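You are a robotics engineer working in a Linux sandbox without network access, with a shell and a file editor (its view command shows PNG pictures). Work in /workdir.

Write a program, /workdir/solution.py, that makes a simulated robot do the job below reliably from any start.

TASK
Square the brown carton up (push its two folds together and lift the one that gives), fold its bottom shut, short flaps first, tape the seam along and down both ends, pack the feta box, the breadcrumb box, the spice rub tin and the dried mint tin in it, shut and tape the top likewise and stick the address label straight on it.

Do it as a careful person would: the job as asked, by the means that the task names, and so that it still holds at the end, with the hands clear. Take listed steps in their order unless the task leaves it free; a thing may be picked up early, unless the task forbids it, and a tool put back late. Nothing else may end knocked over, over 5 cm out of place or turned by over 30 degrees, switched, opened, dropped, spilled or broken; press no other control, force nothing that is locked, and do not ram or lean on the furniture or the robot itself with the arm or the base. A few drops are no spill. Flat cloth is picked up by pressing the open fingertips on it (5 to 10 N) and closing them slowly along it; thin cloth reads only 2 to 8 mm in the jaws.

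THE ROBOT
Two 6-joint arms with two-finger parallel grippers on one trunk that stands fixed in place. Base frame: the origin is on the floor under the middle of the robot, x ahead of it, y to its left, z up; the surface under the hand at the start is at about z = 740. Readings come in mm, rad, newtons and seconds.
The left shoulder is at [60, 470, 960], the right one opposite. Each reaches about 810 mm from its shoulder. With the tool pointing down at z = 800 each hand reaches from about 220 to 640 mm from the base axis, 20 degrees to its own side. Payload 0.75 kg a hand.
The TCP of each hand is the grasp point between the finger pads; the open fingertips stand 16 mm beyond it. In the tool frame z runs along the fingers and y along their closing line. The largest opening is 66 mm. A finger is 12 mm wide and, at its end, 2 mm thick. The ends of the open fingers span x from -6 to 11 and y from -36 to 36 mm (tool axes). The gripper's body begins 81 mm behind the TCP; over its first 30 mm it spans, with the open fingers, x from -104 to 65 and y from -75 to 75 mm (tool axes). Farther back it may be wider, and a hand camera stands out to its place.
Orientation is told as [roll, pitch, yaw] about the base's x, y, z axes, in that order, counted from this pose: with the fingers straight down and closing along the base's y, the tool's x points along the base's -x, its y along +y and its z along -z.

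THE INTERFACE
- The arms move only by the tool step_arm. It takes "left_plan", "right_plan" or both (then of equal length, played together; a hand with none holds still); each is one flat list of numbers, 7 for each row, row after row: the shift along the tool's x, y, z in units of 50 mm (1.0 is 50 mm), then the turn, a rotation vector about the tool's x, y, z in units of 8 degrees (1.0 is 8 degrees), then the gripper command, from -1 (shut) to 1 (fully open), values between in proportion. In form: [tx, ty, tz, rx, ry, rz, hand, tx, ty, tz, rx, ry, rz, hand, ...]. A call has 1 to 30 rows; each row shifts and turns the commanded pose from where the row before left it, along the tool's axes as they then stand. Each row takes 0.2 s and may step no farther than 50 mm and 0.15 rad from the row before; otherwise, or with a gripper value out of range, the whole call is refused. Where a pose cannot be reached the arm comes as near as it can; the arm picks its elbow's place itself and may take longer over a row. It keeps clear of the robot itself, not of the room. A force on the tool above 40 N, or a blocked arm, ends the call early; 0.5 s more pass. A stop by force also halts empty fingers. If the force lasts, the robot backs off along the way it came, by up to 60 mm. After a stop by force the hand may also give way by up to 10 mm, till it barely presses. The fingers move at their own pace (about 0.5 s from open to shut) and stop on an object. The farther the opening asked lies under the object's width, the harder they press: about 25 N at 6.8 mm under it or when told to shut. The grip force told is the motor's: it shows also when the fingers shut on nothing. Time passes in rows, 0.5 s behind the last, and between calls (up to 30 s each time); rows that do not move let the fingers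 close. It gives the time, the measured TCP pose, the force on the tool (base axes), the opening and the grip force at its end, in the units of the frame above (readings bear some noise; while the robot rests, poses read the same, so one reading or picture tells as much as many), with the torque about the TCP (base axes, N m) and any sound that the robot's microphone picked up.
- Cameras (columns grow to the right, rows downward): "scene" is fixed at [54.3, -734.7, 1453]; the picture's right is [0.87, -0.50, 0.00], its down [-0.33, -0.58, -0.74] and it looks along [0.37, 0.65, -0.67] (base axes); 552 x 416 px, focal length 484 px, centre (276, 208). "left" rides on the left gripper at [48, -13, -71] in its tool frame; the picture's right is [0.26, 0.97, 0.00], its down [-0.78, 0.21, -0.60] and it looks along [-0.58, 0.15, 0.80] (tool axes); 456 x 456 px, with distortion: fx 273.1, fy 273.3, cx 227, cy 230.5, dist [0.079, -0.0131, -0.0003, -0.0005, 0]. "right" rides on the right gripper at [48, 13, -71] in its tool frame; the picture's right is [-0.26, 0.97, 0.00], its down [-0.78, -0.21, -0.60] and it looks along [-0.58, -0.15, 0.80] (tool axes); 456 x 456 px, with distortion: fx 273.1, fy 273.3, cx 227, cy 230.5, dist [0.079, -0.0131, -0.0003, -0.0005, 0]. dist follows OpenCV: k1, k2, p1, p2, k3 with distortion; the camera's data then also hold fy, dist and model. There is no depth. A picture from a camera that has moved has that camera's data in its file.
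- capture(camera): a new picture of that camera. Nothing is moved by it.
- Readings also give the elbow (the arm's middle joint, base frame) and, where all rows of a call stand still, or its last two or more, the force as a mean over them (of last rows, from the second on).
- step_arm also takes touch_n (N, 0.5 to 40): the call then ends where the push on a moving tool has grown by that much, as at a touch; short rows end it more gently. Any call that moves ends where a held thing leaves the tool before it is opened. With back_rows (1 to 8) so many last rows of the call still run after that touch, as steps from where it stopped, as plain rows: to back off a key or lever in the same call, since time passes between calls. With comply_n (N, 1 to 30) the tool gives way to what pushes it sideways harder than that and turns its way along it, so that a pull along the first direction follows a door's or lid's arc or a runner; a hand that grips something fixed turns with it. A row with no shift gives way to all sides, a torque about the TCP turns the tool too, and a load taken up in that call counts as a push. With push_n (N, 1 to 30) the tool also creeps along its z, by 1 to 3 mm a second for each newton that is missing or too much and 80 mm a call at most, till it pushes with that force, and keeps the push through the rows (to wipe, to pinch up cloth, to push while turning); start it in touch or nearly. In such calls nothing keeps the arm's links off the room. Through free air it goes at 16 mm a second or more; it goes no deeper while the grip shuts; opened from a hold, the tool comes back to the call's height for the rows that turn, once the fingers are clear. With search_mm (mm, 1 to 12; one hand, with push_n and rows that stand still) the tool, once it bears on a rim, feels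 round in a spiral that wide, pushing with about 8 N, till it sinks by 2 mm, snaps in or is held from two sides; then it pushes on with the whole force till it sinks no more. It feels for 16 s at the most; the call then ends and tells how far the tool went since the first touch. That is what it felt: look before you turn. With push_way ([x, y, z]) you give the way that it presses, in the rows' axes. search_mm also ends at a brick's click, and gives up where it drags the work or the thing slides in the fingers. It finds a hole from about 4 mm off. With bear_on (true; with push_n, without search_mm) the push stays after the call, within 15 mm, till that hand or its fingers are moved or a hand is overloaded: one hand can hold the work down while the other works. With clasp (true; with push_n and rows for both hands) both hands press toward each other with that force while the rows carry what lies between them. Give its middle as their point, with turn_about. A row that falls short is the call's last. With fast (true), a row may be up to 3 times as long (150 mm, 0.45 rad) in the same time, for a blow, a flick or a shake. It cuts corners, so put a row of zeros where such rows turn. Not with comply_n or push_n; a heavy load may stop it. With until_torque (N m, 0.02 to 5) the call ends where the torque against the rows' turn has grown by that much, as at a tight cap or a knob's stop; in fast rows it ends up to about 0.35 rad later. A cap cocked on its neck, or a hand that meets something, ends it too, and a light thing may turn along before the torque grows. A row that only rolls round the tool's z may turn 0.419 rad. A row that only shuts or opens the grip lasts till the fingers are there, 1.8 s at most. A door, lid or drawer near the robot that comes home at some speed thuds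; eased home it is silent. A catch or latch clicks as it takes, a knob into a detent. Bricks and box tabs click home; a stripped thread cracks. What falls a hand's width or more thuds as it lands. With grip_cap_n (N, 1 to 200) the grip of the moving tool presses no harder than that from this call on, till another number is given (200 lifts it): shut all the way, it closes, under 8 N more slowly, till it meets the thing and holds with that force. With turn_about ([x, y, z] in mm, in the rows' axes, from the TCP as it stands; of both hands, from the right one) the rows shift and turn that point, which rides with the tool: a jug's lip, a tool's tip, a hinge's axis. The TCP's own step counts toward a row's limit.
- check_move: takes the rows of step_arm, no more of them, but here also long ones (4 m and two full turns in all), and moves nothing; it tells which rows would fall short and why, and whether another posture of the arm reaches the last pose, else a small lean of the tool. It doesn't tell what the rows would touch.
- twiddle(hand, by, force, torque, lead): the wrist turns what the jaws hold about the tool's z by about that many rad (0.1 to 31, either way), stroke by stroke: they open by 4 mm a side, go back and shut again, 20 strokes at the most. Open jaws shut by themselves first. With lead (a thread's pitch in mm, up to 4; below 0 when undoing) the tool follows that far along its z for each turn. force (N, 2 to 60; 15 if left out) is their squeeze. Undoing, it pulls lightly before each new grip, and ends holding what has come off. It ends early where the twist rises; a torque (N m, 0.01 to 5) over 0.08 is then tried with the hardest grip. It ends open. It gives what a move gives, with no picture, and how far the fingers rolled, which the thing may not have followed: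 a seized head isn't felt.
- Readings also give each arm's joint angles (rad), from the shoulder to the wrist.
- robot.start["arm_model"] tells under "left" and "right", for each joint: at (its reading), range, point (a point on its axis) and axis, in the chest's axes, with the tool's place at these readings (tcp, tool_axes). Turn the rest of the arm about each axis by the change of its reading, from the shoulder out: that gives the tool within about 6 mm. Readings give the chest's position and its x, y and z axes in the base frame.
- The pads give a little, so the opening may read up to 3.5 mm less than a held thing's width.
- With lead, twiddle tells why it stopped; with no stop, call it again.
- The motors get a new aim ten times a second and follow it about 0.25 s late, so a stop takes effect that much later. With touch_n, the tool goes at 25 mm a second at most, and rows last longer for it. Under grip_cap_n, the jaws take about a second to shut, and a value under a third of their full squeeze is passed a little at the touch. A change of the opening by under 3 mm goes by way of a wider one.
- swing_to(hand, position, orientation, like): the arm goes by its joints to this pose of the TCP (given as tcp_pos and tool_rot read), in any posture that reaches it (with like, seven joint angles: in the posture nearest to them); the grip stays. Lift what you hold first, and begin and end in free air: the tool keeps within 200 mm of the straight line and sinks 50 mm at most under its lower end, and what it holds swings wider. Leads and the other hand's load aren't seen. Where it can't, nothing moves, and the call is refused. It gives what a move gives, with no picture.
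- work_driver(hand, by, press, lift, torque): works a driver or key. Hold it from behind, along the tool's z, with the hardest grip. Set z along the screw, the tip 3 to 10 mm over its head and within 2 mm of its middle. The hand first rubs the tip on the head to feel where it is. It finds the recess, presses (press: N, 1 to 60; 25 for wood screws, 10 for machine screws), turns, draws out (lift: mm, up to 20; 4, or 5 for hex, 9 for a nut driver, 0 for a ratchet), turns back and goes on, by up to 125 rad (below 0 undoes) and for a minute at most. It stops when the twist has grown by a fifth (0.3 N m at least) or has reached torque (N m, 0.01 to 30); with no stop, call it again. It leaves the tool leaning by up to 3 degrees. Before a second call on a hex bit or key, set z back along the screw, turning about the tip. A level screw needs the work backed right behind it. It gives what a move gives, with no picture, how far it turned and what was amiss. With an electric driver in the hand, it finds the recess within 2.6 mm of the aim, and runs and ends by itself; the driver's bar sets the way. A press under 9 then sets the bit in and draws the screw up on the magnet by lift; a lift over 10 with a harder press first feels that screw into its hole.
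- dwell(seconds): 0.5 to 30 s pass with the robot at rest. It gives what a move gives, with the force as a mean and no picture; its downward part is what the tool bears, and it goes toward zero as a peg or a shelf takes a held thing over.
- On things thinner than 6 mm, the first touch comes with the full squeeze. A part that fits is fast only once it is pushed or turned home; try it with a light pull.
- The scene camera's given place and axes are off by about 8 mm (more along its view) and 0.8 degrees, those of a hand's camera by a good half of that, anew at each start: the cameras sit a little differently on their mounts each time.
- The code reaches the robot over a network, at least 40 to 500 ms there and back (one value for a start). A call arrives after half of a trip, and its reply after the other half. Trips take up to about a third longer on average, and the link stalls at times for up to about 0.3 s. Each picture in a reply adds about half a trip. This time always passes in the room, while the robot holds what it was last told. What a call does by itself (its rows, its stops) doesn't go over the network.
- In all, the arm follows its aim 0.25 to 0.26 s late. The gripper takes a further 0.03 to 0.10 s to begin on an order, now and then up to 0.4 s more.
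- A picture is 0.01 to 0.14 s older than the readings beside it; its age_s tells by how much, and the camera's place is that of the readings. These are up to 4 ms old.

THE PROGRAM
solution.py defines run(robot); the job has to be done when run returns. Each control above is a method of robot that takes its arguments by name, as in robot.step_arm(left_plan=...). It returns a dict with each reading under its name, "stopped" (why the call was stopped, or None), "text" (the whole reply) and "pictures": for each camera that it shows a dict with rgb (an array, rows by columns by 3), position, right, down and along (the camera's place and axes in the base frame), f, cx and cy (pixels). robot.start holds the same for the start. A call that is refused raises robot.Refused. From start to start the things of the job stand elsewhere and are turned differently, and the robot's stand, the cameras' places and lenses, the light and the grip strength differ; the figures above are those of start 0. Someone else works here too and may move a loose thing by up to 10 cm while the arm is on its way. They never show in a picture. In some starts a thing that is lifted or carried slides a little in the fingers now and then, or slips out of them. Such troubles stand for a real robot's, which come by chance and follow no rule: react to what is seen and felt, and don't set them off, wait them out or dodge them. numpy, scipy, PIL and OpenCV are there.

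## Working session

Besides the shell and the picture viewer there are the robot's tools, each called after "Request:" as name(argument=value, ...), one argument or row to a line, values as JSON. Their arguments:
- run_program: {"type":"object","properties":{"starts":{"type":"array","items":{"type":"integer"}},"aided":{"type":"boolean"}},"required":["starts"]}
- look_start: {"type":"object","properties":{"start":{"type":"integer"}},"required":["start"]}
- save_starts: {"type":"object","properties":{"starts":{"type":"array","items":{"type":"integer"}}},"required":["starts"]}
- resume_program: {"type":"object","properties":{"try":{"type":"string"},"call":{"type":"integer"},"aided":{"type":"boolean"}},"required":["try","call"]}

Start 0 reads:
time_s: 0.0
left_tcp_pos: [342.6, 88.2, 996.3]
left_tool_rot: [0.012, 0.009, -0.002]
left_contact_force: [-0.5, 0.5, -0.3]
left_torque: [-0.01, -0.02, 0.0]
left_opening: 65.9
left_gripper_force: 0.1
left_joint angles: [0.934, 0.428, 0.0, 1.185, 0.0, 1.545, 0.932]
left_elbow: [166.2, 326.9, 1208.1]
right_tcp_pos: [360.0, -213.5, 1050.5]
right_tool_rot: [-0.009, 0.01, 0.001]
right_contact_force: [0.4, 0.9, -0.3]
right_torque: [0.02, 0.02, -0.01]
right_opening: 65.9
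right_gripper_force: 0.1
right_joint angles: [0.707, 0.127, 0.0, 1.442, 0.0, 1.585, 0.705]
right_elbow: [133.9, -406.8, 1250.0]
chest position: [-0.0, 0.0, 960.0]
chest axes: [[1.0, 0.0, 0.0], [0.0, 1.0, 0.0], [0.0, 0.0, 1.0]]
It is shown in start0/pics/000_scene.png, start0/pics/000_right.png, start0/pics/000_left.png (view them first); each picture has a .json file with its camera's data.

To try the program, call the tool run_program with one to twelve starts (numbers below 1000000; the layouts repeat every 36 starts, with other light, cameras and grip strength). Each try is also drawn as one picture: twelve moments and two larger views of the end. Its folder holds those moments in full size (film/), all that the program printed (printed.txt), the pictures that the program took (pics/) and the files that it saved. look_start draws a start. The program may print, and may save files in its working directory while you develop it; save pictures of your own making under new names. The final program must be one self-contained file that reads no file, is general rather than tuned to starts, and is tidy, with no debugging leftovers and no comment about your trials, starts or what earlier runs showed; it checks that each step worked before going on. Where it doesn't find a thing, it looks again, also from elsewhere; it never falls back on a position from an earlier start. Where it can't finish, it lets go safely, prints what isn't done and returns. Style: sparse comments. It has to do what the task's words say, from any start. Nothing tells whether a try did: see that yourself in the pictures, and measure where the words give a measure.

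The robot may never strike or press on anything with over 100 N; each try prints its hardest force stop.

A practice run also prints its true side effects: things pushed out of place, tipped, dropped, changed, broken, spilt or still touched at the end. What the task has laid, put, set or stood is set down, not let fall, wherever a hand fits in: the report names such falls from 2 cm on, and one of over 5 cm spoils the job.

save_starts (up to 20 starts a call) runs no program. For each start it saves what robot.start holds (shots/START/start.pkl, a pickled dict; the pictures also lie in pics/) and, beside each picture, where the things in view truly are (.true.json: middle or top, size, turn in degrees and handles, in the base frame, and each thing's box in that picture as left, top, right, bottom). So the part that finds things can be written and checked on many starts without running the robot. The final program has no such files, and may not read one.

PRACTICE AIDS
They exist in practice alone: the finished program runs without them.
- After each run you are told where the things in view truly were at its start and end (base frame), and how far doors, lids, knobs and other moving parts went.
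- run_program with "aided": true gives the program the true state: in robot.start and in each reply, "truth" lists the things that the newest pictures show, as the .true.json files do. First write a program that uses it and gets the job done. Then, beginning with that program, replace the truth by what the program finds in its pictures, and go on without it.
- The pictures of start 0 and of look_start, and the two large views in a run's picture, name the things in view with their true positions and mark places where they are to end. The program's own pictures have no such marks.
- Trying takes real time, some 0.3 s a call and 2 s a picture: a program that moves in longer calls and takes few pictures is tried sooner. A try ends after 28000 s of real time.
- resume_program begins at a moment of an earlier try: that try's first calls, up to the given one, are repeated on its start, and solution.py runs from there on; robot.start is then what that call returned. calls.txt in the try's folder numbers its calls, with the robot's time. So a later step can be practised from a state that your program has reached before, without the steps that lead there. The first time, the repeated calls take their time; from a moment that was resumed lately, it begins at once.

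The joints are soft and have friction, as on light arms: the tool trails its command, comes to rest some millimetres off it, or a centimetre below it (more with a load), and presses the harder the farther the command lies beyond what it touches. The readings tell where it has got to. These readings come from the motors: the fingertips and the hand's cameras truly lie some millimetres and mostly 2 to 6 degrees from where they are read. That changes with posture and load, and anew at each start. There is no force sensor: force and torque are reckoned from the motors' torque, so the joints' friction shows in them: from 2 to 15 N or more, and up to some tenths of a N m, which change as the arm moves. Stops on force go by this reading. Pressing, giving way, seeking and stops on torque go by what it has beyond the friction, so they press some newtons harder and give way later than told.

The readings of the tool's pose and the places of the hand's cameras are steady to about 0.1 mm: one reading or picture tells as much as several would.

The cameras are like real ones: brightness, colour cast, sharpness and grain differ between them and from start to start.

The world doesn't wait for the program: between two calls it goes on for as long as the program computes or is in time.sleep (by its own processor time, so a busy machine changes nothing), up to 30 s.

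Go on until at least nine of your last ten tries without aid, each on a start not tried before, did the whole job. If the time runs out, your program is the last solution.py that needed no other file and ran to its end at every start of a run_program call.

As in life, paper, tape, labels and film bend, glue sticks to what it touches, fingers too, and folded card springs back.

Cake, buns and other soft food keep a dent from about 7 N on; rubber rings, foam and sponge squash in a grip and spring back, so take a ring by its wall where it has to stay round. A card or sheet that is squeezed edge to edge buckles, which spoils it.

```bash
cd /workdir; ls -laR . | head -50; cat start0/pics/*.json; nproc; free -g; python3 -c "import cv2, scipy, numpy; print(cv2.__version__, scipy.__version__, numpy.__version__)"
```

```text
.:
total 16
drwxr-xr-x  4 agent agent 4096 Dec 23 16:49 .
drwxr-xr-x 22 root  root  4096 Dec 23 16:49 ..
drwxr-xr-x  2 agent agent 4096 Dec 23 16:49 pics
drwxr-xr-x  3 agent agent 4096 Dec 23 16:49 start0

./pics:
total 8
drwxr-xr-x 2 agent agent 4096 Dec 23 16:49 .
drwxr-xr-x 4 agent agent 4096 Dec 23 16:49 ..

./start0:
total 12
drwxr-xr-x 3 agent agent 4096 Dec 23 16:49 .
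drwxr-xr-x 4 agent agent 4096 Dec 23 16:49 ..
drwxr-xr-x 2 agent agent 4096 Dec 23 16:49 pics

./start0/pics:
total 1016
drwxr-xr-x 2 agent agent   4096 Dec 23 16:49 .
drwxr-xr-x 3 agent agent   4096 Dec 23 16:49 ..
-rw-r--r-- 1 agent agent    273 Jan  1  1970 000_left.json
-rw-r--r-- 1 agent agent 341377 Jan  1  1970 000_left.png
-rw-r--r-- 1 agent agent    277 Jan  1  1970 000_right.json
-rw-r--r-- 1 agent agent 274657 Jan  1  1970 000_right.png
-rw-r--r-- 1 agent agent    196 Jan  1  1970 000_scene.json
-rw-r--r-- 1 agent agent 395626 Jan  1  1970 000_scene.png
{"position": [295.7, 73.8, 1067.9], "right": [-0.2551, 0.9668, 0.0152], "down": [0.7814, 0.1969, 0.5922], "along": [0.5696, 0.163, -0.8056], "f": 273.1, "cx": 227.0, "cy": 230.5, "fy": 273.3, "dist": [0.079, -0.0131, -0.0003, -0.0005, 0], "model": "radial", "age_s": 0.027}{"position": [312.8, -200.5, 1121.8], "right": [0.2548, 0.967, -0.0103], "down": [0.7821, -0.1998, 0.5902], "along": [0.5686, -0.1584, -0.8072], "f": 273.1, "cx": 227.0, "cy": 230.5, "fy": 273.3, "dist": [0.079, -0.0131, -0.0003, -0.0005, 0], "model": "radial", "age_s": 0.043}{"position": [54.3, -734.7, 1453.0], "right": [0.8676, -0.4972, 0.0], "down": [-0.3322, -0.5798, -0.7439], "along": [0.3699, 0.6455, -0.6683], "f": 484.0, "cx": 276.0, "cy": 208.0, "age_s": 0.039}2
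               total        used        free      shared  buff/cache   available
Mem:               3           0           3           0           0           3
Swap:              0           0           0
4.12.0 1.16.1 2.3.5
```

View /workdir/start0/pics/000_scene.png

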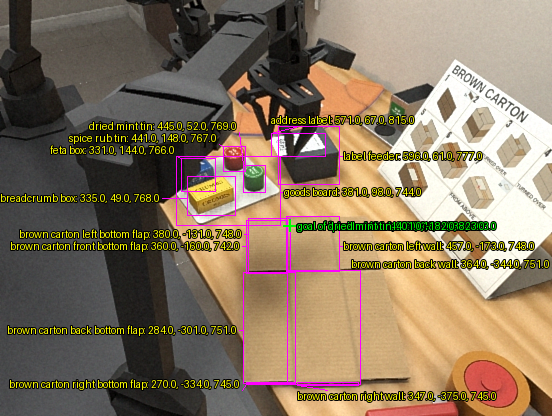

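View /workdir/start0/pics/000_right.png

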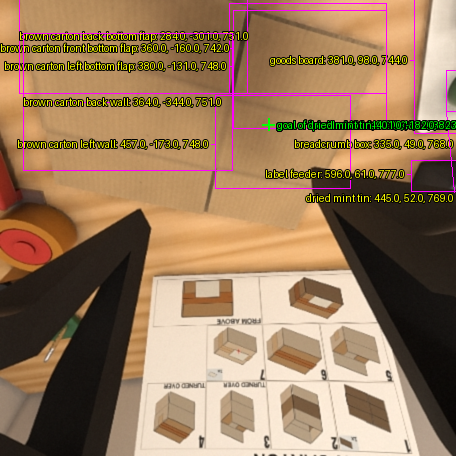

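View /workdir/start0/pics/000_left.png

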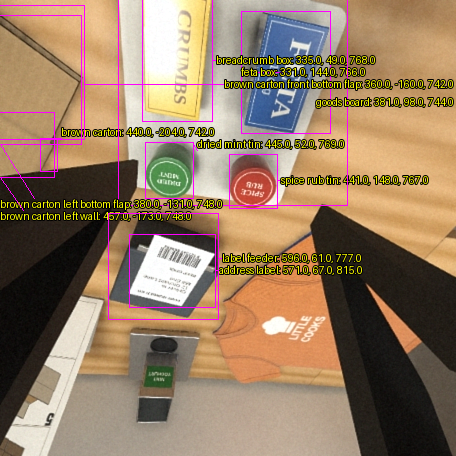

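Request:
save_starts(
  starts=[0,1,2,3,4,5,6,7,8,9,10,11,12,13,14,15,16,17],
)

```text
shots/0: start.pkl, pics/000_scene.true.json, pics/000_right.true.json, pics/000_left.true.json
shots/1: start.pkl, pics/000_scene.true.json, pics/000_right.true.json, pics/000_left.true.json
shots/2: start.pkl, pics/000_scene.true.json, pics/000_right.true.json, pics/000_left.true.json
shots/3: start.pkl, pics/000_scene.true.json, pics/000_right.true.json, pics/000_left.true.json
shots/4: start.pkl, pics/000_scene.true.json, pics/000_right.true.json, pics/000_left.true.json
shots/5: start.pkl, pics/000_scene.true.json, pics/000_right.true.json, pics/000_left.true.json
shots/6: start.pkl, pics/000_scene.true.json, pics/000_right.true.json, pics/000_left.true.json
shots/7: start.pkl, pics/000_scene.true.json, pics/000_right.true.json, pics/000_left.true.json
shots/8: start.pkl, pics/000_scene.true.json, pics/000_right.true.json, pics/000_left.true.json
shots/9: start.pkl, pics/000_scene.true.json, pics/000_right.true.json, pics/000_left.true.json
shots/10: start.pkl, pics/000_scene.true.json, pics/000_right.true.json, pics/000_left.true.json
shots/11: start.pkl, pics/000_scene.true.json, pics/000_right.true.json, pics/000_left.true.json
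shots/12: start.pkl, pics/000_scene.true.json, pics/000_right.true.json, pics/000_left.true.json
shots/13: start.pkl, pics/000_scene.true.json, pics/000_right.true.json, pics/000_left.true.json
shots/14: start.pkl, pics/000_scene.true.json, pics/000_right.true.json, pics/000_left.true.json
shots/15: start.pkl, pics/000_scene.true.json, pics/000_right.true.json, pics/000_left.true.json
shots/16: start.pkl, pics/000_scene.true.json, pics/000_right.true.json, pics/000_left.true.json
shots/17: start.pkl, pics/000_scene.true.json, pics/000_right.true.json, pics/000_left.true.json
```

Request:
save_starts(
  starts=[18,19,20,21,22,23,24,25,26,27,28,29,30,31,32,33,34,35],
)

```text
shots/18: start.pkl, pics/000_scene.true.json, pics/000_right.true.json, pics/000_left.true.json
shots/19: start.pkl, pics/000_scene.true.json, pics/000_right.true.json, pics/000_left.true.json
shots/20: start.pkl, pics/000_scene.true.json, pics/000_right.true.json, pics/000_left.true.json
shots/21: start.pkl, pics/000_scene.true.json, pics/000_right.true.json, pics/000_left.true.json
shots/22: start.pkl, pics/000_scene.true.json, pics/000_right.true.json, pics/000_left.true.json
shots/23: start.pkl, pics/000_scene.true.json, pics/000_right.true.json, pics/000_left.true.json
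shots/24: start.pkl, pics/000_scene.true.json, pics/000_right.true.json, pics/000_left.true.json
shots/25: start.pkl, pics/000_scene.true.json, pics/000_right.true.json, pics/000_left.true.json
shots/26: start.pkl, pics/000_scene.true.json, pics/000_right.true.json, pics/000_left.true.json
shots/27: start.pkl, pics/000_scene.true.json, pics/000_right.true.json, pics/000_left.true.json
shots/28: start.pkl, pics/000_scene.true.json, pics/000_right.true.json, pics/000_left.true.json
shots/29: start.pkl, pics/000_scene.true.json, pics/000_right.true.json, pics/000_left.true.json
shots/30: start.pkl, pics/000_scene.true.json, pics/000_right.true.json, pics/000_left.true.json
shots/31: start.pkl, pics/000_scene.true.json, pics/000_right.true.json, pics/000_left.true.json
shots/32: start.pkl, pics/000_scene.true.json, pics/000_right.true.json, pics/000_left.true.json
shots/33: start.pkl, pics/000_scene.true.json, pics/000_right.true.json, pics/000_left.true.json
shots/34: start.pkl, pics/000_scene.true.json, pics/000_right.true.json, pics/000_left.true.json
shots/35: start.pkl, pics/000_scene.true.json, pics/000_right.true.json, pics/000_left.true.json
```

```bash
cd /workdir; ls shots/0 shots/0/pics; cat shots/0/pics/000_scene.true.json; echo; cat shots/0/pics/000_right.true.json; echo; python3 -c "
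import pickle
s=pickle.load(open('shots/0/start.pkl','rb'))
for k,v in s.items():
    if k=='pictures':
        for c,p in v.items(): print(c,{a:(b if a!='rgb' else b.shape) for a,b in p.items()})
    else: print(k,':',v)
"
```

```text
shots/0:
pics
start.pkl

shots/0/pics:
000_left.json
000_left.png
000_left.true.json
000_right.json
000_right.png
000_right.true.json
000_scene.json
000_scene.png
000_scene.true.json
{"time_s": 0.0, "things": [{"name": "brown carton", "centre": [440.0, -204.0, 742.0], "size": [230.0, 101.0, 4.0], "yaw": -118.0, "tilt": 0, "foot_top_z": [740.0, 743.0]}, {"name": "feta box", "centre": [331.0, 144.0, 766.0], "size": [85.0, 52.0, 36.0], "yaw": 2.0, "tilt": 0, "foot_top_z": [748.0, 784.0], "box": [181, 158, 215, 191]}, {"name": "brown carton inside", "top": [401.0, -182.0, 823.0], "size": [218.0, 148.0], "yaw": -118.0}, {"name": "breadcrumb box", "centre": [335.0, 49.0, 768.0], "size": [90.0, 50.0, 40.0], "yaw": 2.0, "tilt": 0, "foot_top_z": [748.0, 788.0], "box": [187, 176, 235, 215]}, {"name": "spice rub tin", "centre": [441.0, 148.0, 767.0], "size": [54.0, 54.0, 38.0], "yaw": -88.0, "tilt": 0, "foot_top_z": [748.0, 786.0], "box": [223, 146, 245, 171]}, {"name": "dried mint tin", "centre": [445.0, 52.0, 769.0], "size": [50.0, 50.0, 42.0], "yaw": -88.0, "tilt": 0, "foot_top_z": [748.0, 790.0], "box": [243, 165, 265, 192]}, {"name": "address label", "centre": [571.0, 67.0, 815.0], "size": [76.0, 114.0, 0.0], "yaw": -104.0, "tilt": 0, "foot_top_z": [814.0, 816.0], "box": [271, 133, 325, 156]}, {"name": "goods board", "centre": [381.0, 98.0, 744.0], "size": [200.0, 210.0, 8.0], "yaw": -88.0, "tilt": 0, "foot_top_z": [740.0, 748.0], "box": [176, 156, 280, 225]}, {"name": "brown carton front bottom flap", "centre": [360.0, -160.0, 742.0], "handles":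 [[349.0, -112.0, 742.0]], "moves": "turns", "axis": [0.48, 0.88, 0.0], "pivot": [395.0, -180.0, 742.0], "now": 0.0, "shut_open": [90.0, 0.0], "box": [246, 220, 287, 273]}, {"name": "brown carton left bottom flap", "centre": [380.0, -131.0, 748.0], "handles": [[339.0, -138.0, 749.0]], "moves": "turns", "axis": [-0.48, -0.88, 0.03], "pivot": [416.0, -151.0, 748.0], "now": 0.0, "shut_open": [90.0, 0.0], "box": [248, 218, 290, 272]}, {"name": "brown carton left wall", "centre": [457.0, -173.0, 748.0], "moves": "turns", "axis": [-0.88, 0.48, 0.0], "pivot": [419.0, -243.0, 749.0], "now": 2.0, "shut_open": [90.0, 0.0], "box": [286, 216, 339, 271]}, {"name": "brown carton back bottom flap", "centre": [284.0, -301.0, 751.0], "handles": [[237.0, -318.0, 751.0]], "moves": "turns", "axis": [-0.48, -0.88, 0.0], "pivot": [319.0, -320.0, 751.0], "now": 0.0, "shut_open": [90.0, 0.0], "box": [243, 272, 295, 383]}, {"name": "brown carton back wall", "centre": [364.0, -344.0, 751.0], "moves": "turns", "axis": [-0.88, 0.48, 0.0], "pivot": [309.0, -445.0, 749.0], "now": 178.0, "shut_open": [90.0, 0.0], "box": [287, 270, 360, 384]}, {"name": "label feeder", "centre": [596.0, 61.0, 777.0], "size": [120.0, 118.0, 75.0], "yaw": -104.0, "tilt": 0, "foot_top_z": [740.0, 815.0], "box": [278, 126, 339, 184]}, {"name": "brown carton right bottom flap", "centre": [270.0, -334.0, 745.0], "handles": [[254.0, -296.0, 744.0]], "moves": "turns", "axis": [0.48, 0.88, -0.03], "pivot": [306.0, -353.0, 745.0], "now": -0.0, "shut_open": [90.0, 0.0], "box": [246, 382, 294, 384]}, {"name": "brown carton right wall", "centre": [347.0, -375.0, 745.0], "moves": "turns", "axis": [-0.88, 0.48, 0.0], "pivot": [385.0, -305.0, 743.0], "now": 2.0, "shut_open": [90.0, 0.0], "box": [297, 382, 358, 385]}]}
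{"time_s": 0.0, "things": [{"name": "brown carton", "centre": [440.0, -204.0, 742.0], "size": [230.0, 101.0, 4.0], "yaw": -118.0, "tilt": 0, "foot_top_z": [740.0, 743.0]}, {"name": "feta box", "centre": [331.0, 144.0, 766.0], "size": [85.0, 52.0, 36.0], "yaw": 2.0, "tilt": 0, "foot_top_z": [748.0, 784.0]}, {"name": "brown carton inside", "top": [401.0, -182.0, 823.0], "size": [218.0, 148.0], "yaw": -118.0}, {"name": "breadcrumb box", "centre": [335.0, 49.0, 768.0], "size": [90.0, 50.0, 40.0], "yaw": 2.0, "tilt": 0, "foot_top_z": [748.0, 788.0], "box": [458, -9, 466, 27]}, {"name": "spice rub tin", "centre": [441.0, 148.0, 767.0], "size": [54.0, 54.0, 38.0], "yaw": -88.0, "tilt": 0, "foot_top_z": [748.0, 786.0]}, {"name": "dried mint tin", "centre": [445.0, 52.0, 769.0], "size": [50.0, 50.0, 42.0], "yaw": -88.0, "tilt": 0, "foot_top_z": [748.0, 790.0], "box": [446, 70, 463, 111]}, {"name": "address label", "centre": [571.0, 67.0, 815.0], "size": [76.0, 114.0, 0.0], "yaw": -104.0, "tilt": 0, "foot_top_z": [814.0, 816.0]}, {"name": "goods board", "centre": [381.0, 98.0, 744.0], "size": [200.0, 210.0, 8.0], "yaw": -88.0, "tilt": 0, "foot_top_z": [740.0, 748.0], "box": [414, -9, 466, 133]}, {"name": "brown carton front bottom flap", "centre": [360.0, -160.0, 742.0], "handles": [[349.0, -112.0, 742.0]], "moves": "turns", "axis": [0.48, 0.88, 0.0], "pivot": [395.0, -180.0, 742.0], "now": 0.0, "shut_open": [90.0, 0.0], "box": [229, 3, 386, 93]}, {"name": "brown carton left bottom flap", "centre": [380.0, -131.0, 748.0], "handles": [[339.0, -138.0, 749.0]], "moves": "turns", "axis": [-0.48, -0.88, 0.03], "pivot": [416.0, -151.0, 748.0], "now": 0.0, "shut_open": [90.0, 0.0], "box": [233, 10, 386, 128]}, {"name": "brown carton left wall", "centre": [457.0, -173.0, 748.0], "moves":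 "turns", "axis": [-0.88, 0.48, 0.0], "pivot": [419.0, -243.0, 749.0], "now": 2.0, "shut_open": [90.0, 0.0], "box": [215, 95, 350, 188]}, {"name": "brown carton back bottom flap", "centre": [284.0, -301.0, 751.0], "handles": [[237.0, -318.0, 751.0]], "moves": "turns", "axis": [-0.48, -0.88, 0.0], "pivot": [319.0, -320.0, 751.0], "now": 0.0, "shut_open": [90.0, 0.0], "box": [19, -8, 247, 93]}, {"name": "brown carton back wall", "centre": [364.0, -344.0, 751.0], "moves": "turns", "axis": [-0.88, 0.48, 0.0], "pivot": [309.0, -445.0, 749.0], "now": 178.0, "shut_open": [90.0, 0.0], "box": [23, 33, 232, 170]}, {"name": "label feeder", "centre": [596.0, 61.0, 777.0], "size": [120.0, 118.0, 75.0], "yaw": -104.0, "tilt": 0, "foot_top_z": [740.0, 815.0], "box": [411, 160, 459, 191]}, {"name": "brown carton right bottom flap", "centre": [270.0, -334.0, 745.0], "handles": [[254.0, -296.0, 744.0]], "moves": "turns", "axis": [0.48, 0.88, -0.03], "pivot": [306.0, -353.0, 745.0], "now": -0.0, "shut_open": [90.0, 0.0]}, {"name": "brown carton right wall", "centre": [347.0, -375.0, 745.0], "moves": "turns", "axis": [-0.88, 0.48, 0.0], "pivot": [385.0, -305.0, 743.0], "now": 2.0, "shut_open": [90.0, 0.0]}]}
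stopped : None
text : time_s: 0.0
left_tcp_pos: [342.6, 88.2, 996.3]
left_tool_rot: [0.012, 0.009, -0.002]
left_contact_force: [-0.5, 0.5, -0.3]
left_torque: [-0.01, -0.02, 0.0]
left_opening: 65.9
left_gripper_force: 0.1
left_joint angles: [0.934, 0.428, 0.0, 1.185, 0.0, 1.545, 0.932]
left_elbow: [166.2, 326.9, 1208.1]
right_tcp_pos: [360.0, -213.5, 1050.5]
right_tool_rot: [-0.009, 0.01, 0.001]
right_contact_force: [0.4, 0.9, -0.3]
right_torque: [0.02, 0.02, -0.01]
right_opening: 65.9
right_gripper_force: 0.1
right_joint angles: [0.707, 0.127, 0.0, 1.442, 0.0, 1.585, 0.705]
right_elbow: [133.9, -406.8, 1250.0]
chest position: [-0.0, 0.0, 960.0]
chest axes: [[1.0, 0.0, 0.0], [0.0, 1.0, 0.0], [0.0, 0.0, 1.0]]
time_s : 0.0
left_tcp_pos : [342.6, 88.2, 996.3]
left_tool_rot : [0.012, 0.009, -0.002]
left_contact_force : [-0.5, 0.5, -0.3]
left_torque : [-0.01, -0.02, 0.0]
left_opening : 65.9
left_gripper_force : 0.1
left_joint angles : [0.934, 0.428, 0.0, 1.185, 0.0, 1.545, 0.932]
left_elbow : [166.2, 326.9, 1208.1]
right_tcp_pos : [360.0, -213.5, 1050.5]
right_tool_rot : [-0.009, 0.01, 0.001]
right_contact_force : [0.4, 0.9, -0.3]
right_torque : [0.02, 0.02, -0.01]
right_opening : 65.9
right_gripper_force : 0.1
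right_joint angles : [0.707, 0.127, 0.0, 1.442, 0.0, 1.585, 0.705]
right_elbow : [133.9, -406.8, 1250.0]
chest position : [-0.0, 0.0, 960.0]
chest axes : [[1.0, 0.0, 0.0], [0.0, 1.0, 0.0], [0.0, 0.0, 1.0]]
scene {'position': array([  54.3, -734.7, 1453. ]), 'right': array([ 0.8676, -0.4972,  0.    ]), 'down': array([-0.3322, -0.5798, -0.7439]), 'along': array([ 0.3699,  0.6455, -0.6683]), 'f': 484.0, 'cx': 276.0, 'cy': 208.0, 'age_s': 0.039, 'rgb': (416, 552, 3)}
right {'position': array([ 312.8, -200.5, 1121.8]), 'right': array([ 0.2548,  0.967 , -0.0103]), 'down': array([ 0.7821, -0.1998,  0.5902]), 'along': array([ 0.5686, -0.1584, -0.8072]), 'f': 273.1, 'cx': 227.0, 'cy': 230.5, 'fy': 273.3, 'dist': array([ 0.079 , -0.0131, -0.0003, -0.0005,  0.    ]), 'model': 'radial', 'age_s': 0.043, 'rgb': (456, 456, 3)}
left {'position': array([ 295.7,   73.8, 1067.9]), 'right': array([-0.2551,  0.9668,  0.0152]), 'down': array([0.7814, 0.1969, 0.5922]), 'along': array([ 0.5696,  0.163 , -0.8056]), 'f': 273.1, 'cx': 227.0, 'cy': 230.5, 'fy': 273.3, 'dist': array([ 0.079 , -0.0131, -0.0003, -0.0005,  0.    ]), 'model': 'radial', 'age_s': 0.027, 'rgb': (456, 456, 3)}
arm_model : {'left': {'at': [0.93358, 0.42691, 0.0, 1.1856, 0.0007, 1.54497, 0.93183], 'range': [[-3.05433, 3.05433], [-1.81514, 1.22173], [0.0, 0.0], [0.03491, 3.10669], [-3.05433, 3.05433], [-1.8326, 2.19911], [-3.05433, 3.05433]], 'point': [[60.0, 470.0, -48.1], [60.0, 470.0, 0.0], [60.0, 470.0, 0.0], [166.2, 326.6, 248.4], [285.1, 166.0, 240.1], [344.5, 85.7, 235.9], [343.5, 87.0, 131.2]], 'axis': [[0.0, 0.0, -1.0], [0.8037, 0.595, 0.0], [0.0, 0.0, 0.0], [0.8037, 0.595, 0.0], [-0.5945, 0.803, 0.0417], [0.8037, 0.595, -0.0007], [0.01, -0.0122, 0.9999]], 'slides': [False, False, False, False, False, False, False], 'tcp':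 [342.6, 88.1, 36.2], 'tool_axes': [[-1.0, 0.0009, 0.0092], [0.001, 0.9999, 0.0122], [-0.0092, 0.0122, -0.9999]]}, 'right': {'at': [0.70738, 0.12828, 0.0, 1.44164, 0.00052, 1.58563, 0.70564], 'range': [[-3.05433, 3.05433], [-1.81514, 1.22173], [0.0, 0.0], [0.03491, 3.10669], [-3.05433, 3.05433], [-1.8326, 2.19911], [-3.05433, 3.05433]], 'point': [[60.0, -470.0, -48.0], [60.0, -470.0, 0.0], [60.0, -470.0, 0.0], [134.0, -406.7, 289.9], [286.1, -276.7, 290.1], [362.1, -211.7, 290.2], [360.9, -212.6, 185.4]], 'axis': [[0.0, 0.0, 1.0], [-0.6499, 0.76, 0.0], [0.0, 0.0, 0.0], [-0.6499, 0.76, 0.0], [0.76, 0.6499, 0.0009], [-0.6499, 0.76, 0.0005], [-0.0109, -0.0087, -0.9999]], 'slides': [False, False, False, False, False, False, False], 'tcp': [359.9, -213.4, 90.5], 'tool_axes': [[-0.9999, -0.0009, 0.0101], [-0.001, 1.0, -0.0087], [-0.0101, -0.0087, -0.9999]]}}
```

```bash
cd /workdir; mkdir -p v; cat > mont.py <<'E'
import sys, cv2, numpy as np
def mont(files, out, cols=3, scale=1.0, labels=None):
    ims=[]
    for i,f in enumerate(files):
        im=cv2.imread(f) if isinstance(f,str) else f
        im=cv2.resize(im,None,fx=scale,fy=scale,interpolation=cv2.INTER_CUBIC if scale>1 else cv2.INTER_AREA)
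        lab=labels[i] if labels else (f[-28:] if isinstance(f,str) else str(i))
        cv2.putText(im,lab,(4,14),cv2.FONT_HERSHEY_SIMPLEX,0.45,(0,255,255),1)
        ims.append(im)
    h=max(i.shape[0] for i in ims); w=max(i.shape[1] for i in ims)
    rows=(len(ims)+cols-1)//cols
    M=np.zeros((rows*h,cols*w,3),np.uint8)
    for k,im in enumerate(ims):
        r,c=divmod(k,cols); M[r*h:r*h+im.shape[0],c*w:c*w+im.shape[1]]=im
    cv2.imwrite(out,M)
if __name__=='__main__':
    mont(sys.argv[4:],sys.argv[1],int(sys.argv[2]),float(sys.argv[3]))
E
python3 mont.py v/a.png 3 1 $(for i in 0 1 2 3 4 5 6 7 8; do echo shots/$i/pics/000_scene.png; done)
python3 - <<'E'
import json
for i in range(36):
    T={}
    for c in ['scene','left','right']:
        for t in json.load(open(f'shots/{i}/pics/000_{c}.true.json'))['things']: T[t['name']]=t
    print(i,' | '.join(f"{n[:12]} {[int(x) for x in t.get('centre',t.get('top'))]} {t.get('yaw')}" for n,t in T.items() if 'size' in t and n not in ('feta box','breadcrumb box','spice rub tin','dried mint tin','brown carton inside')))
    if i==0: print(T.keys())
E
```

```text
0 brown carton [440, -204, 742] -118.0 | address labe [571, 67, 815] -104.0 | goods board [381, 98, 744] -88.0 | label feeder [596, 61, 777] -104.0
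dict_keys(['brown carton', 'feta box', 'brown carton inside', 'breadcrumb box', 'spice rub tin', 'dried mint tin', 'address label', 'goods board', 'brown carton front bottom flap', 'brown carton left bottom flap', 'brown carton left wall', 'brown carton back bottom flap', 'brown carton back wall', 'label feeder', 'brown carton right bottom flap', 'brown carton right wall'])
1 brown carton [403, -144, 742] -74.0 | address labe [597, 118, 815] -73.0 | goods board [383, 175, 744] -9.0 | label feeder [622, 126, 777] -73.0
2 brown carton [451, -223, 742] -92.0 | address labe [581, -40, 815] -90.0 | goods board [351, 57, 744] -10.0
3 address labe [591, 68, 815] -95.0 | goods board [376, 185, 744] 176.0
4 brown carton [433, -84, 742] -85.0 | address labe [593, 173, 815] -107.0 | goods board [372, 207, 744] -101.0
5 brown carton [465, -120, 742] -101.0 | address labe [580, 163, 815] -69.0 | goods board [388, 210, 744] -87.0 | label feeder [604, 173, 777] -69.0
6 brown carton [406, -197, 742] -61.0 | address labe [587, 88, 815] -86.0 | goods board [385, 189, 744] -91.0
7 brown carton [422, -60, 742] -90.0 | address labe [581, 160, 815] -90.0 | goods board [380, 306, 744] 87.0
8 brown carton [498, -215, 742] -104.0 | address labe [570, 53, 815] -60.0 | goods board [380, 167, 744] 176.0
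9 brown carton [410, -210, 742] -76.0 | address labe [587, 13, 815] -97.0 | goods board [382, 64, 744] -78.0
10 brown carton [420, -121, 742] -71.0 | address labe [572, 143, 815] -95.0 | goods board [361, 155, 744] 92.0
11 address labe [576, 25, 815] -92.0 | goods board [380, 59, 744] -93.0 | carton leafl [758, -290, 873] -95.0
12 address labe [579, 149, 815] -108.0 | goods board [347, 259, 744] 87.0
13 brown carton [477, -154, 742] -74.0 | address labe [637, 98, 815] -91.0 | goods board [429, 175, 744] 5.0
14 brown carton [392, -130, 742] -102.0 | address labe [588, 146, 815] -53.0 | goods board [369, 151, 744] 97.0 | label feeder [609, 161, 777] -53.0
15 address labe [577, 53, 815] -96.0 | goods board [373, 59, 744] -93.0 | red tape gun [437, -586, 769] 2.0
16 brown carton [423, -169, 742] -96.0 | address labe [573, 103, 815] -110.0 | goods board [354, 76, 744] 2.0
17 brown carton [490, -151, 742] -111.0 | address labe [642, 87, 815] -85.0 | goods board [423, 198, 744] -168.0
18 address labe [565, -17, 815] -67.0 | goods board [372, 128, 744] -178.0 | label feeder [589, -7, 777] -67.0
19 brown carton [422, -234, 742] -94.0 | address labe [593, -38, 815] -108.0 | goods board [371, 144, 744] 7.0
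20 brown carton [462, -103, 742] -93.0 | address labe [588, 90, 815] -88.0 | goods board [381, 269, 744] -177.0
21 brown carton [448, -135, 742] -72.0 | address labe [594, 78, 815] -97.0 | goods board [359, 176, 744] -88.0 | label feeder [620, 75, 777] -97.0
22 brown carton [445, -181, 742] -79.0 | address labe [582, 83, 815] -85.0 | goods board [375, 209, 744] -86.0
23 brown carton [467, -199, 742] -77.0 | address labe [589, 68, 815] -59.0 | goods board [367, 191, 744] -165.0 | label feeder [611, 82, 777] -59.0
24 brown carton [408, -134, 742] -70.0 | address labe [593, 121, 815] -75.0 | goods board [375, 154, 744] -100.0
25 brown carton [460, -163, 742] -90.0 | address labe [581, 60, 815] -90.0 | goods board [393, 193, 744] 178.0 | label feeder [607, 60, 777] -90.0
26 brown carton [408, -310, 742] -89.0 | address labe [581, -40, 815] -90.0
27 brown carton [444, -98, 742] -106.0 | address labe [579, 158, 815] -97.0 | goods board [391, 226, 744] 95.0 | label feeder [604, 155, 777] -97.0
28 brown carton [459, -131, 742] -76.0 | address labe [575, 147, 815] -103.0 | goods board [344, 142, 744] 175.0
29 brown carton [461, -258, 742] -78.0 | address labe [591, -29, 815] -112.0 | goods board [405, 12, 744] -93.0
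30 brown carton [454, -149, 742] -106.0 | address labe [617, 82, 815] -106.0 | goods board [430, 123, 744] 96.0
31 brown carton [401, -180, 742] -63.0 | address labe [562, 28, 815] -87.0 | goods board [374, 229, 744] 173.0 | label feeder [588, 29, 777] -87.0
32 brown carton [463, -82, 742] -86.0 | address labe [577, 163, 815] -70.0 | goods board [360, 287, 744] -5.0
33 brown carton [423, -79, 742] -64.0 | address labe [588, 173, 815] -70.0 | goods board [393, 217, 744] -6.0
34 brown carton [409, -137, 742] -103.0 | address labe [573, 33, 815] -85.0 | goods board [375, 112, 744] -84.0
35 brown carton [418, -191, 742] -91.0 | address labe [539, 48, 815] -83.0
```

View /workdir/v/a.png

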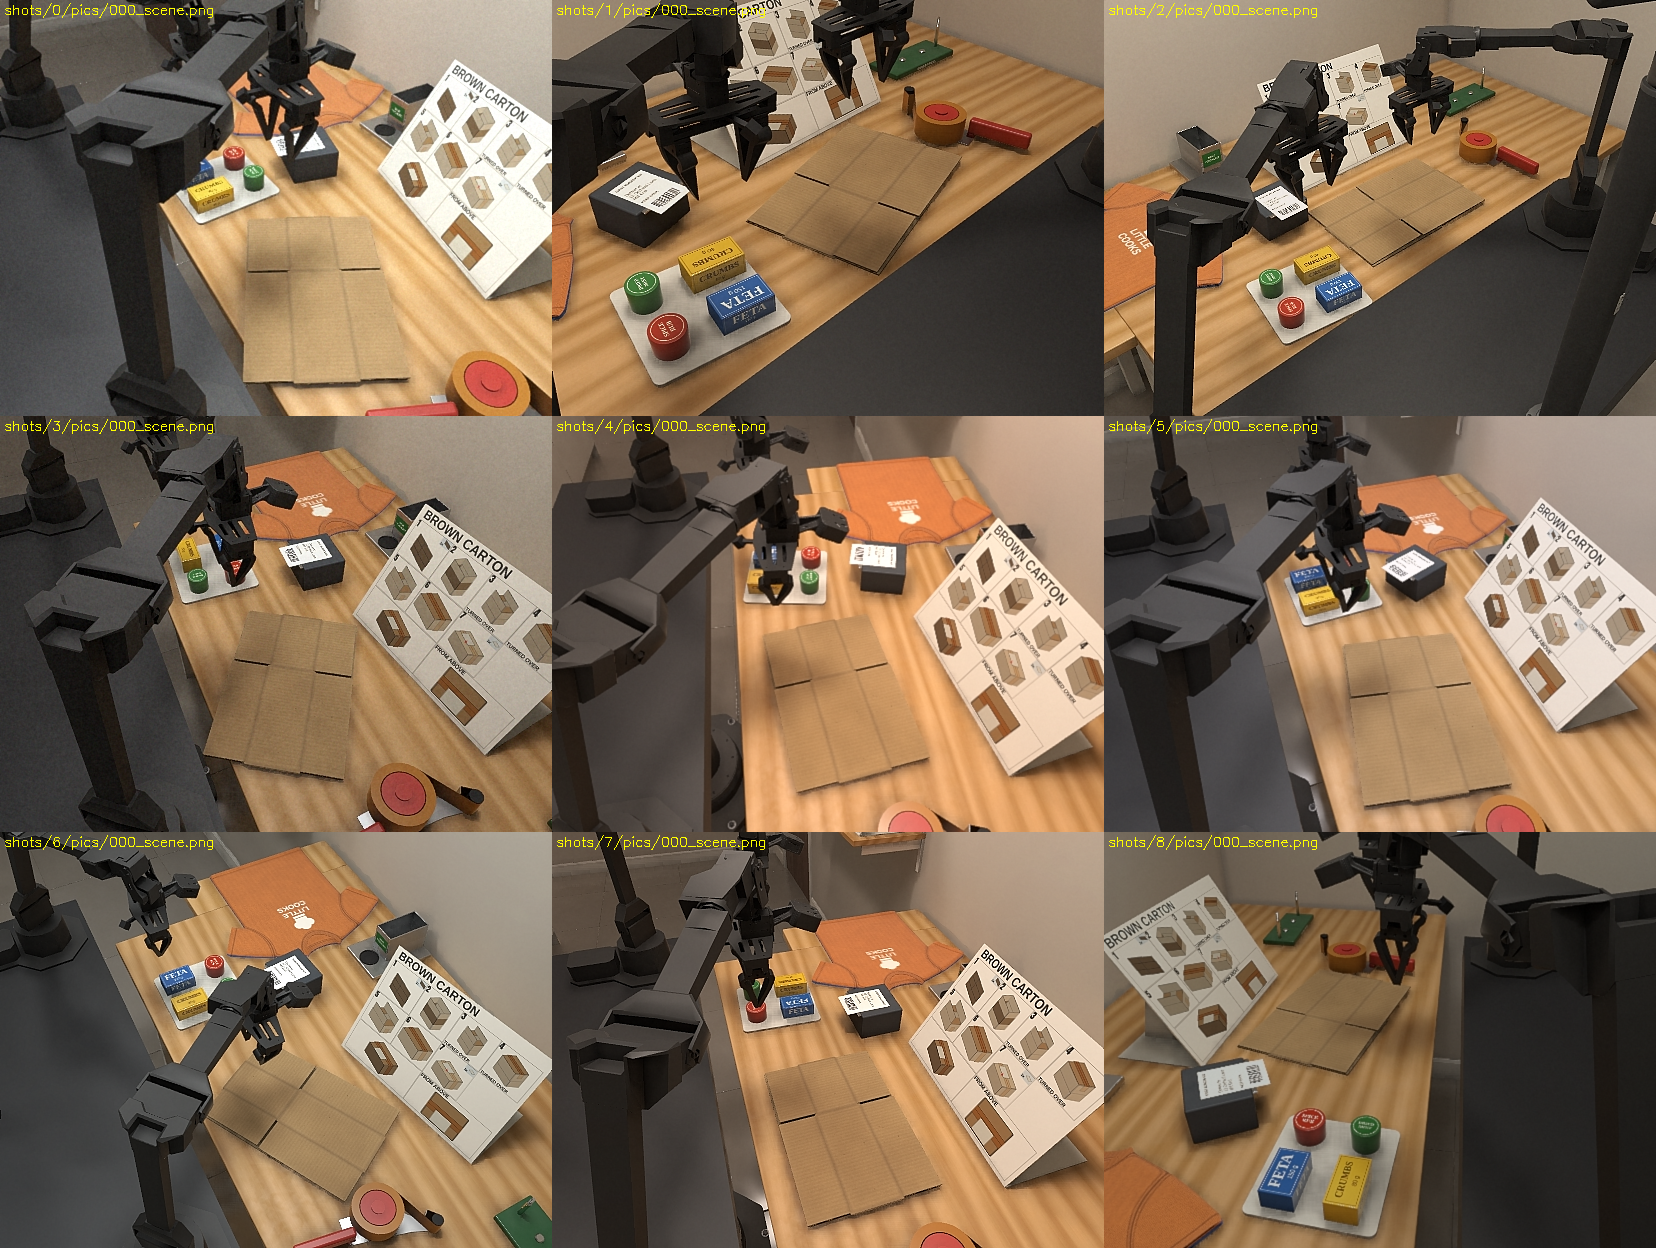

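```bash
cd /workdir; python3 mont.py v/a.png 4 0.8 $(for i in $(seq 9 24); do echo shots/$i/pics/000_scene.png; done); python3 -c "
import json
for c in ['scene','left','right']:
  for t in json.load(open(f'shots/15/pics/000_{c}.true.json'))['things']: print(c,t)
" | sort -k3 | uniq -f1 | cut -c1-330
```

```text
left {'name': 'address label', 'centre': [577.0, 53.0, 815.0], 'size': [76.0, 114.0, 0.0], 'yaw': -96.0, 'tilt': 0, 'foot_top_z': [814.0, 816.0], 'box': [140, 257, 206, 318]}
scene {'name': 'address label', 'centre': [577.0, 53.0, 815.0], 'size': [76.0, 114.0, 0.0], 'yaw': -96.0, 'tilt': 0, 'foot_top_z': [814.0, 816.0], 'box': [234, 115, 300, 143]}
right {'name': 'address label', 'centre': [577.0, 53.0, 815.0], 'size': [76.0, 114.0, 0.0], 'yaw': -96.0, 'tilt': 0, 'foot_top_z': [814.0, 816.0]}
scene {'name': 'breadcrumb box', 'centre': [323.0, 13.0, 768.0], 'size': [90.0, 50.0, 40.0], 'yaw': -3.0, 'tilt': 0, 'foot_top_z': [748.0, 788.0], 'box': [129, 172, 187, 216]}
left {'name': 'breadcrumb box', 'centre': [323.0, 13.0, 768.0], 'size': [90.0, 50.0, 40.0], 'yaw': -3.0, 'tilt': 0, 'foot_top_z': [748.0, 788.0], 'box': [145, 59, 207, 158]}
right {'name': 'breadcrumb box', 'centre': [323.0, 13.0, 768.0], 'size': [90.0, 50.0, 40.0], 'yaw': -3.0, 'tilt': 0, 'foot_top_z': [748.0, 788.0]}
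scene {'name': 'brown carton back bottom flap', 'centre': [368.0, -384.0, 751.0], 'handles': [[335.0, -421.0, 751.0]], 'moves': 'turns', 'axis': [-0.02, -1.0, 0.0], 'pivot': [409.0, -385.0, 751.0], 'now': 0.0, 'shut_open': [90.0, 0.0], 'box': [231, 274, 362, 404]}
right {'name': 'brown carton back bottom flap', 'centre': [368.0, -384.0, 751.0], 'handles': [[335.0, -421.0, 751.0]], 'moves': 'turns', 'axis': [-0.02, -1.0, 0.0], 'pivot': [409.0, -385.0, 751.0], 'now': 0.0, 'shut_open': [90.0, 0.0], 'box': [85, -5, 314, 73]}
left {'name': 'brown carton back bottom flap', 'centre': [368.0, -384.0, 751.0], 'handles': [[335.0, -421.0, 751.0]], 'moves': 'turns', 'axis': [-0.02, -1.0, 0.0], 'pivot': [409.0, -385.0, 751.0], 'now': 0.0, 'shut_open': [90.0, 0.0]}
right {'name': 'brown carton back top flap', 'centre': [551.0, -388.0, 751.0], 'handles': [[583.0, -388.0, 751.0]], 'moves': 'turns', 'axis': [0.02, 1.0, 0.0], 'pivot': [510.0, -387.0, 751.0], 'now': 0.0, 'shut_open': [90.0, 0.0], 'box': [151, 117, 319, 206]}
scene {'name': 'brown carton back top flap', 'centre': [551.0, -388.0, 751.0], 'handles': [[583.0, -388.0, 751.0]], 'moves': 'turns', 'axis': [0.02, 1.0, 0.0], 'pivot': [510.0, -387.0, 751.0], 'now': 0.0, 'shut_open': [90.0, 0.0], 'box': [332, 237, 469, 344]}
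left {'name': 'brown carton back top flap', 'centre': [551.0, -388.0, 751.0], 'handles': [[583.0, -388.0, 751.0]], 'moves': 'turns', 'axis': [0.02, 1.0, 0.0], 'pivot': [510.0, -387.0, 751.0], 'now': 0.0, 'shut_open': [90.0, 0.0]}
right {'name': 'brown carton back wall', 'centre': [459.0, -386.0, 751.0], 'moves': 'turns', 'axis': [-1.0, 0.02, 0.0], 'pivot': [457.0, -501.0, 749.0], 'now': 178.0, 'shut_open': [90.0, 0.0], 'box': [112, 11, 322, 158]}
scene {'name': 'brown carton back wall', 'centre': [459.0, -386.0, 751.0], 'moves': 'turns', 'axis': [-1.0, 0.02, 0.0], 'pivot': [457.0, -501.0, 749.0], 'now': 178.0, 'shut_open': [90.0, 0.0], 'box': [276, 251, 422, 379]}
left {'name': 'brown carton back wall', 'centre': [459.0, -386.0, 751.0], 'moves': 'turns', 'axis': [-1.0, 0.02, 0.0], 'pivot': [457.0, -501.0, 749.0], 'now': 178.0, 'shut_open': [90.0, 0.0]}
left {'name': 'brown carton front bottom flap', 'centre': [371.0, -224.0, 742.0], 'handles': [[340.0, -186.0, 742.0]], 'moves': 'turns', 'axis': [0.02, 1.0, 0.0], 'pivot': [412.0, -225.0, 742.0], 'now': 0.0, 'shut_open': [90.0, 0.0], 'box': [-10, 56, 75, 149]}
scene {'name': 'brown carton front bottom flap', 'centre': [371.0, -224.0, 742.0], 'handles': [[340.0, -186.0, 742.0]], 'moves': 'turns', 'axis': [0.02, 1.0, 0.0], 'pivot': [412.0, -225.0, 742.0], 'now': 0.0, 'shut_open': [90.0, 0.0], 'box': [191, 238, 275, 325]}
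right {'name': 'brown carton front bottom flap', 'centre': [371.0, -224.0, 742.0], 'handles': [[340.0, -186.0, 742.0]], 'moves': 'turns', 'axis': [0.02, 1.0, 0.0], 'pivot': [412.0, -225.0, 742.0], 'now': 0.0, 'shut_open': [90.0, 0.0], 'box': [313, -3, 319, 13]}
left {'name': 'brown carton inside', 'top': [418.0, -225.0, 823.0], 'size': [218.0, 148.0], 'yaw': -91.0}
left {'name': 'brown carton left wall', 'centre': [463.0, -191.0, 748.0], 'moves': 'turns', 'axis': [-1.0, 0.02, 0.0], 'pivot': [462.0, -271.0, 749.0], 'now': 2.0, 'shut_open': [90.0, 0.0], 'box': [-7, 133, 65, 158]}
scene {'name': 'brown carton left wall', 'centre': [463.0, -191.0, 748.0], 'moves': 'turns', 'axis': [-1.0, 0.02, 0.0], 'pivot': [462.0, -271.0, 749.0], 'now': 2.0, 'shut_open': [90.0, 0.0], 'box': [235, 206, 329, 271]}
right {'name': 'brown carton left wall', 'centre': [463.0, -191.0, 748.0], 'moves': 'turns', 'axis': [-1.0, 0.02, 0.0], 'pivot': [462.0, -271.0, 749.0], 'now': 2.0, 'shut_open': [90.0, 0.0], 'box': [315, -9, 466, 113]}
scene {'name': 'brown carton right bottom flap', 'centre': [371.0, -419.0, 745.0], 'handles': [[339.0, -393.0, 744.0]], 'moves': 'turns', 'axis': [0.02, 1.0, -0.03], 'pivot': [412.0, -420.0, 745.0], 'now': -0.0, 'shut_open': [90.0, 0.0], 'box': [310, 378, 363, 405]}
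left {'name': 'brown carton right bottom flap', 'centre': [371.0, -419.0, 745.0], 'handles': [[339.0, -393.0, 744.0]], 'moves': 'turns', 'axis': [0.02, 1.0, -0.03], 'pivot': [412.0, -420.0, 745.0], 'now': -0.0, 'shut_open': [90.0, 0.0]}
scene {'name': 'brown carton right top flap', 'centre': [546.0, -423.0, 745.0], 'handles': [[578.0, -424.0, 745.0]], 'moves': 'turns', 'axis': [-0.02, -1.0, 0.03], 'pivot': [505.0, -422.0, 745.0], 'now': -0.0, 'shut_open': [90.0, 0.0], 'box': [437, 326, 466, 341]}
left {'name': 'brown carton right top flap', 'centre': [546.0, -423.0, 745.0], 'handles': [[578.0, -424.0, 745.0]], 'moves': 'turns', 'axis': [-0.02, -1.0, 0.03], 'pivot': [505.0, -422.0, 745.0], 'now': -0.0, 'shut_open': [90.0, 0.0]}
scene {'name': 'brown carton right wall', 'centre': [459.0, -421.0, 745.0], 'moves': 'turns', 'axis': [-1.0, 0.02, 0.0], 'pivot': [460.0, -341.0, 743.0], 'now': 2.0, 'shut_open': [90.0, 0.0], 'box': [365, 359, 406, 380]}
left {'name': 'brown carton right wall', 'centre': [459.0, -421.0, 745.0], 'moves': 'turns', 'axis': [-1.0, 0.02, 0.0], 'pivot': [460.0, -341.0, 743.0], 'now': 2.0, 'shut_open': [90.0, 0.0]}
left {'name': 'dried mint tin', 'centre': [433.0, 8.0, 769.0], 'size': [50.0, 50.0, 42.0], 'yaw': -93.0, 'tilt': 0, 'foot_top_z': [748.0, 790.0], 'box': [140, 170, 179, 214]}
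scene {'name': 'dried mint tin', 'centre': [433.0, 8.0, 769.0], 'size': [50.0, 50.0, 42.0], 'yaw': -93.0, 'tilt': 0, 'foot_top_z': [748.0, 790.0], 'box': [199, 162, 227, 194]}
right {'name': 'dried mint tin', 'centre': [433.0, 8.0, 769.0], 'size': [50.0, 50.0, 42.0], 'yaw': -93.0, 'tilt': 0, 'foot_top_z': [748.0, 790.0]}
scene {'name': 'feta box', 'centre': [327.0, 109.0, 766.0], 'size': [85.0, 52.0, 36.0], 'yaw': -3.0, 'tilt': 0, 'foot_top_z': [748.0, 784.0], 'box': [117, 152, 168, 190]}
left {'name': 'feta box', 'centre': [327.0, 109.0, 766.0], 'size': [85.0, 52.0, 36.0], 'yaw': -3.0, 'tilt': 0, 'foot_top_z': [748.0, 784.0], 'box': [221, 91, 286, 176]}
right {'name': 'feta box', 'centre': [327.0, 109.0, 766.0], 'size': [85.0, 52.0, 36.0], 'yaw': -3.0, 'tilt': 0, 'foot_top_z': [748.0, 784.0]}
scene {'name': 'goods board', 'centre': [373.0, 59.0, 744.0], 'size': [200.0, 210.0, 8.0], 'yaw': -93.0, 'tilt': 0, 'foot_top_z': [740.0, 748.0], 'box': [111, 151, 244, 228]}
left {'name': 'goods board', 'centre': [373.0, 59.0, 744.0], 'size': [200.0, 210.0, 8.0], 'yaw': -93.0, 'tilt': 0, 'foot_top_z': [740.0, 748.0], 'box': [127, 39, 301, 230]}
right {'name': 'goods board', 'centre': [373.0, 59.0, 744.0], 'size': [200.0, 210.0, 8.0], 'yaw': -93.0, 'tilt': 0, 'foot_top_z': [740.0, 748.0]}
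right {'name': 'red tape gun', 'centre': [437.0, -586.0, 769.0], 'size': [307.0, 125.0, 58.0], 'yaw': 2.0, 'tilt': 0, 'foot_top_z': [740.0, 798.0], 'handles': [[344.0, -607.0, 769.0]], 'box': [-12, 13, 132, 194]}
scene {'name': 'red tape gun', 'centre': [437.0, -586.0, 769.0], 'size': [307.0, 125.0, 58.0], 'yaw': 2.0, 'tilt': 0, 'foot_top_z': [740.0, 798.0], 'handles': [[344.0, -607.0, 769.0]], 'box': [399, 341, 552, 416]}
left {'name': 'red tape gun', 'centre': [437.0, -586.0, 769.0], 'size': [307.0, 125.0, 58.0], 'yaw': 2.0, 'tilt': 0, 'foot_top_z': [740.0, 798.0], 'handles': [[344.0, -607.0, 769.0]]}
scene {'name': 'spice rub tin', 'centre': [437.0, 104.0, 767.0], 'size': [54.0, 54.0, 38.0], 'yaw': -93.0, 'tilt': 0, 'foot_top_z': [748.0, 786.0], 'box': [181, 142, 209, 171]}
left {'name': 'spice rub tin', 'centre': [437.0, 104.0, 767.0], 'size': [54.0, 54.0, 38.0], 'yaw': -93.0, 'tilt': 0, 'foot_top_z': [748.0, 786.0], 'box': [206, 187, 243, 230]}
right {'name': 'spice rub tin', 'centre': [437.0, 104.0, 767.0], 'size': [54.0, 54.0, 38.0], 'yaw': -93.0, 'tilt': 0, 'foot_top_z': [748.0, 786.0]}
```

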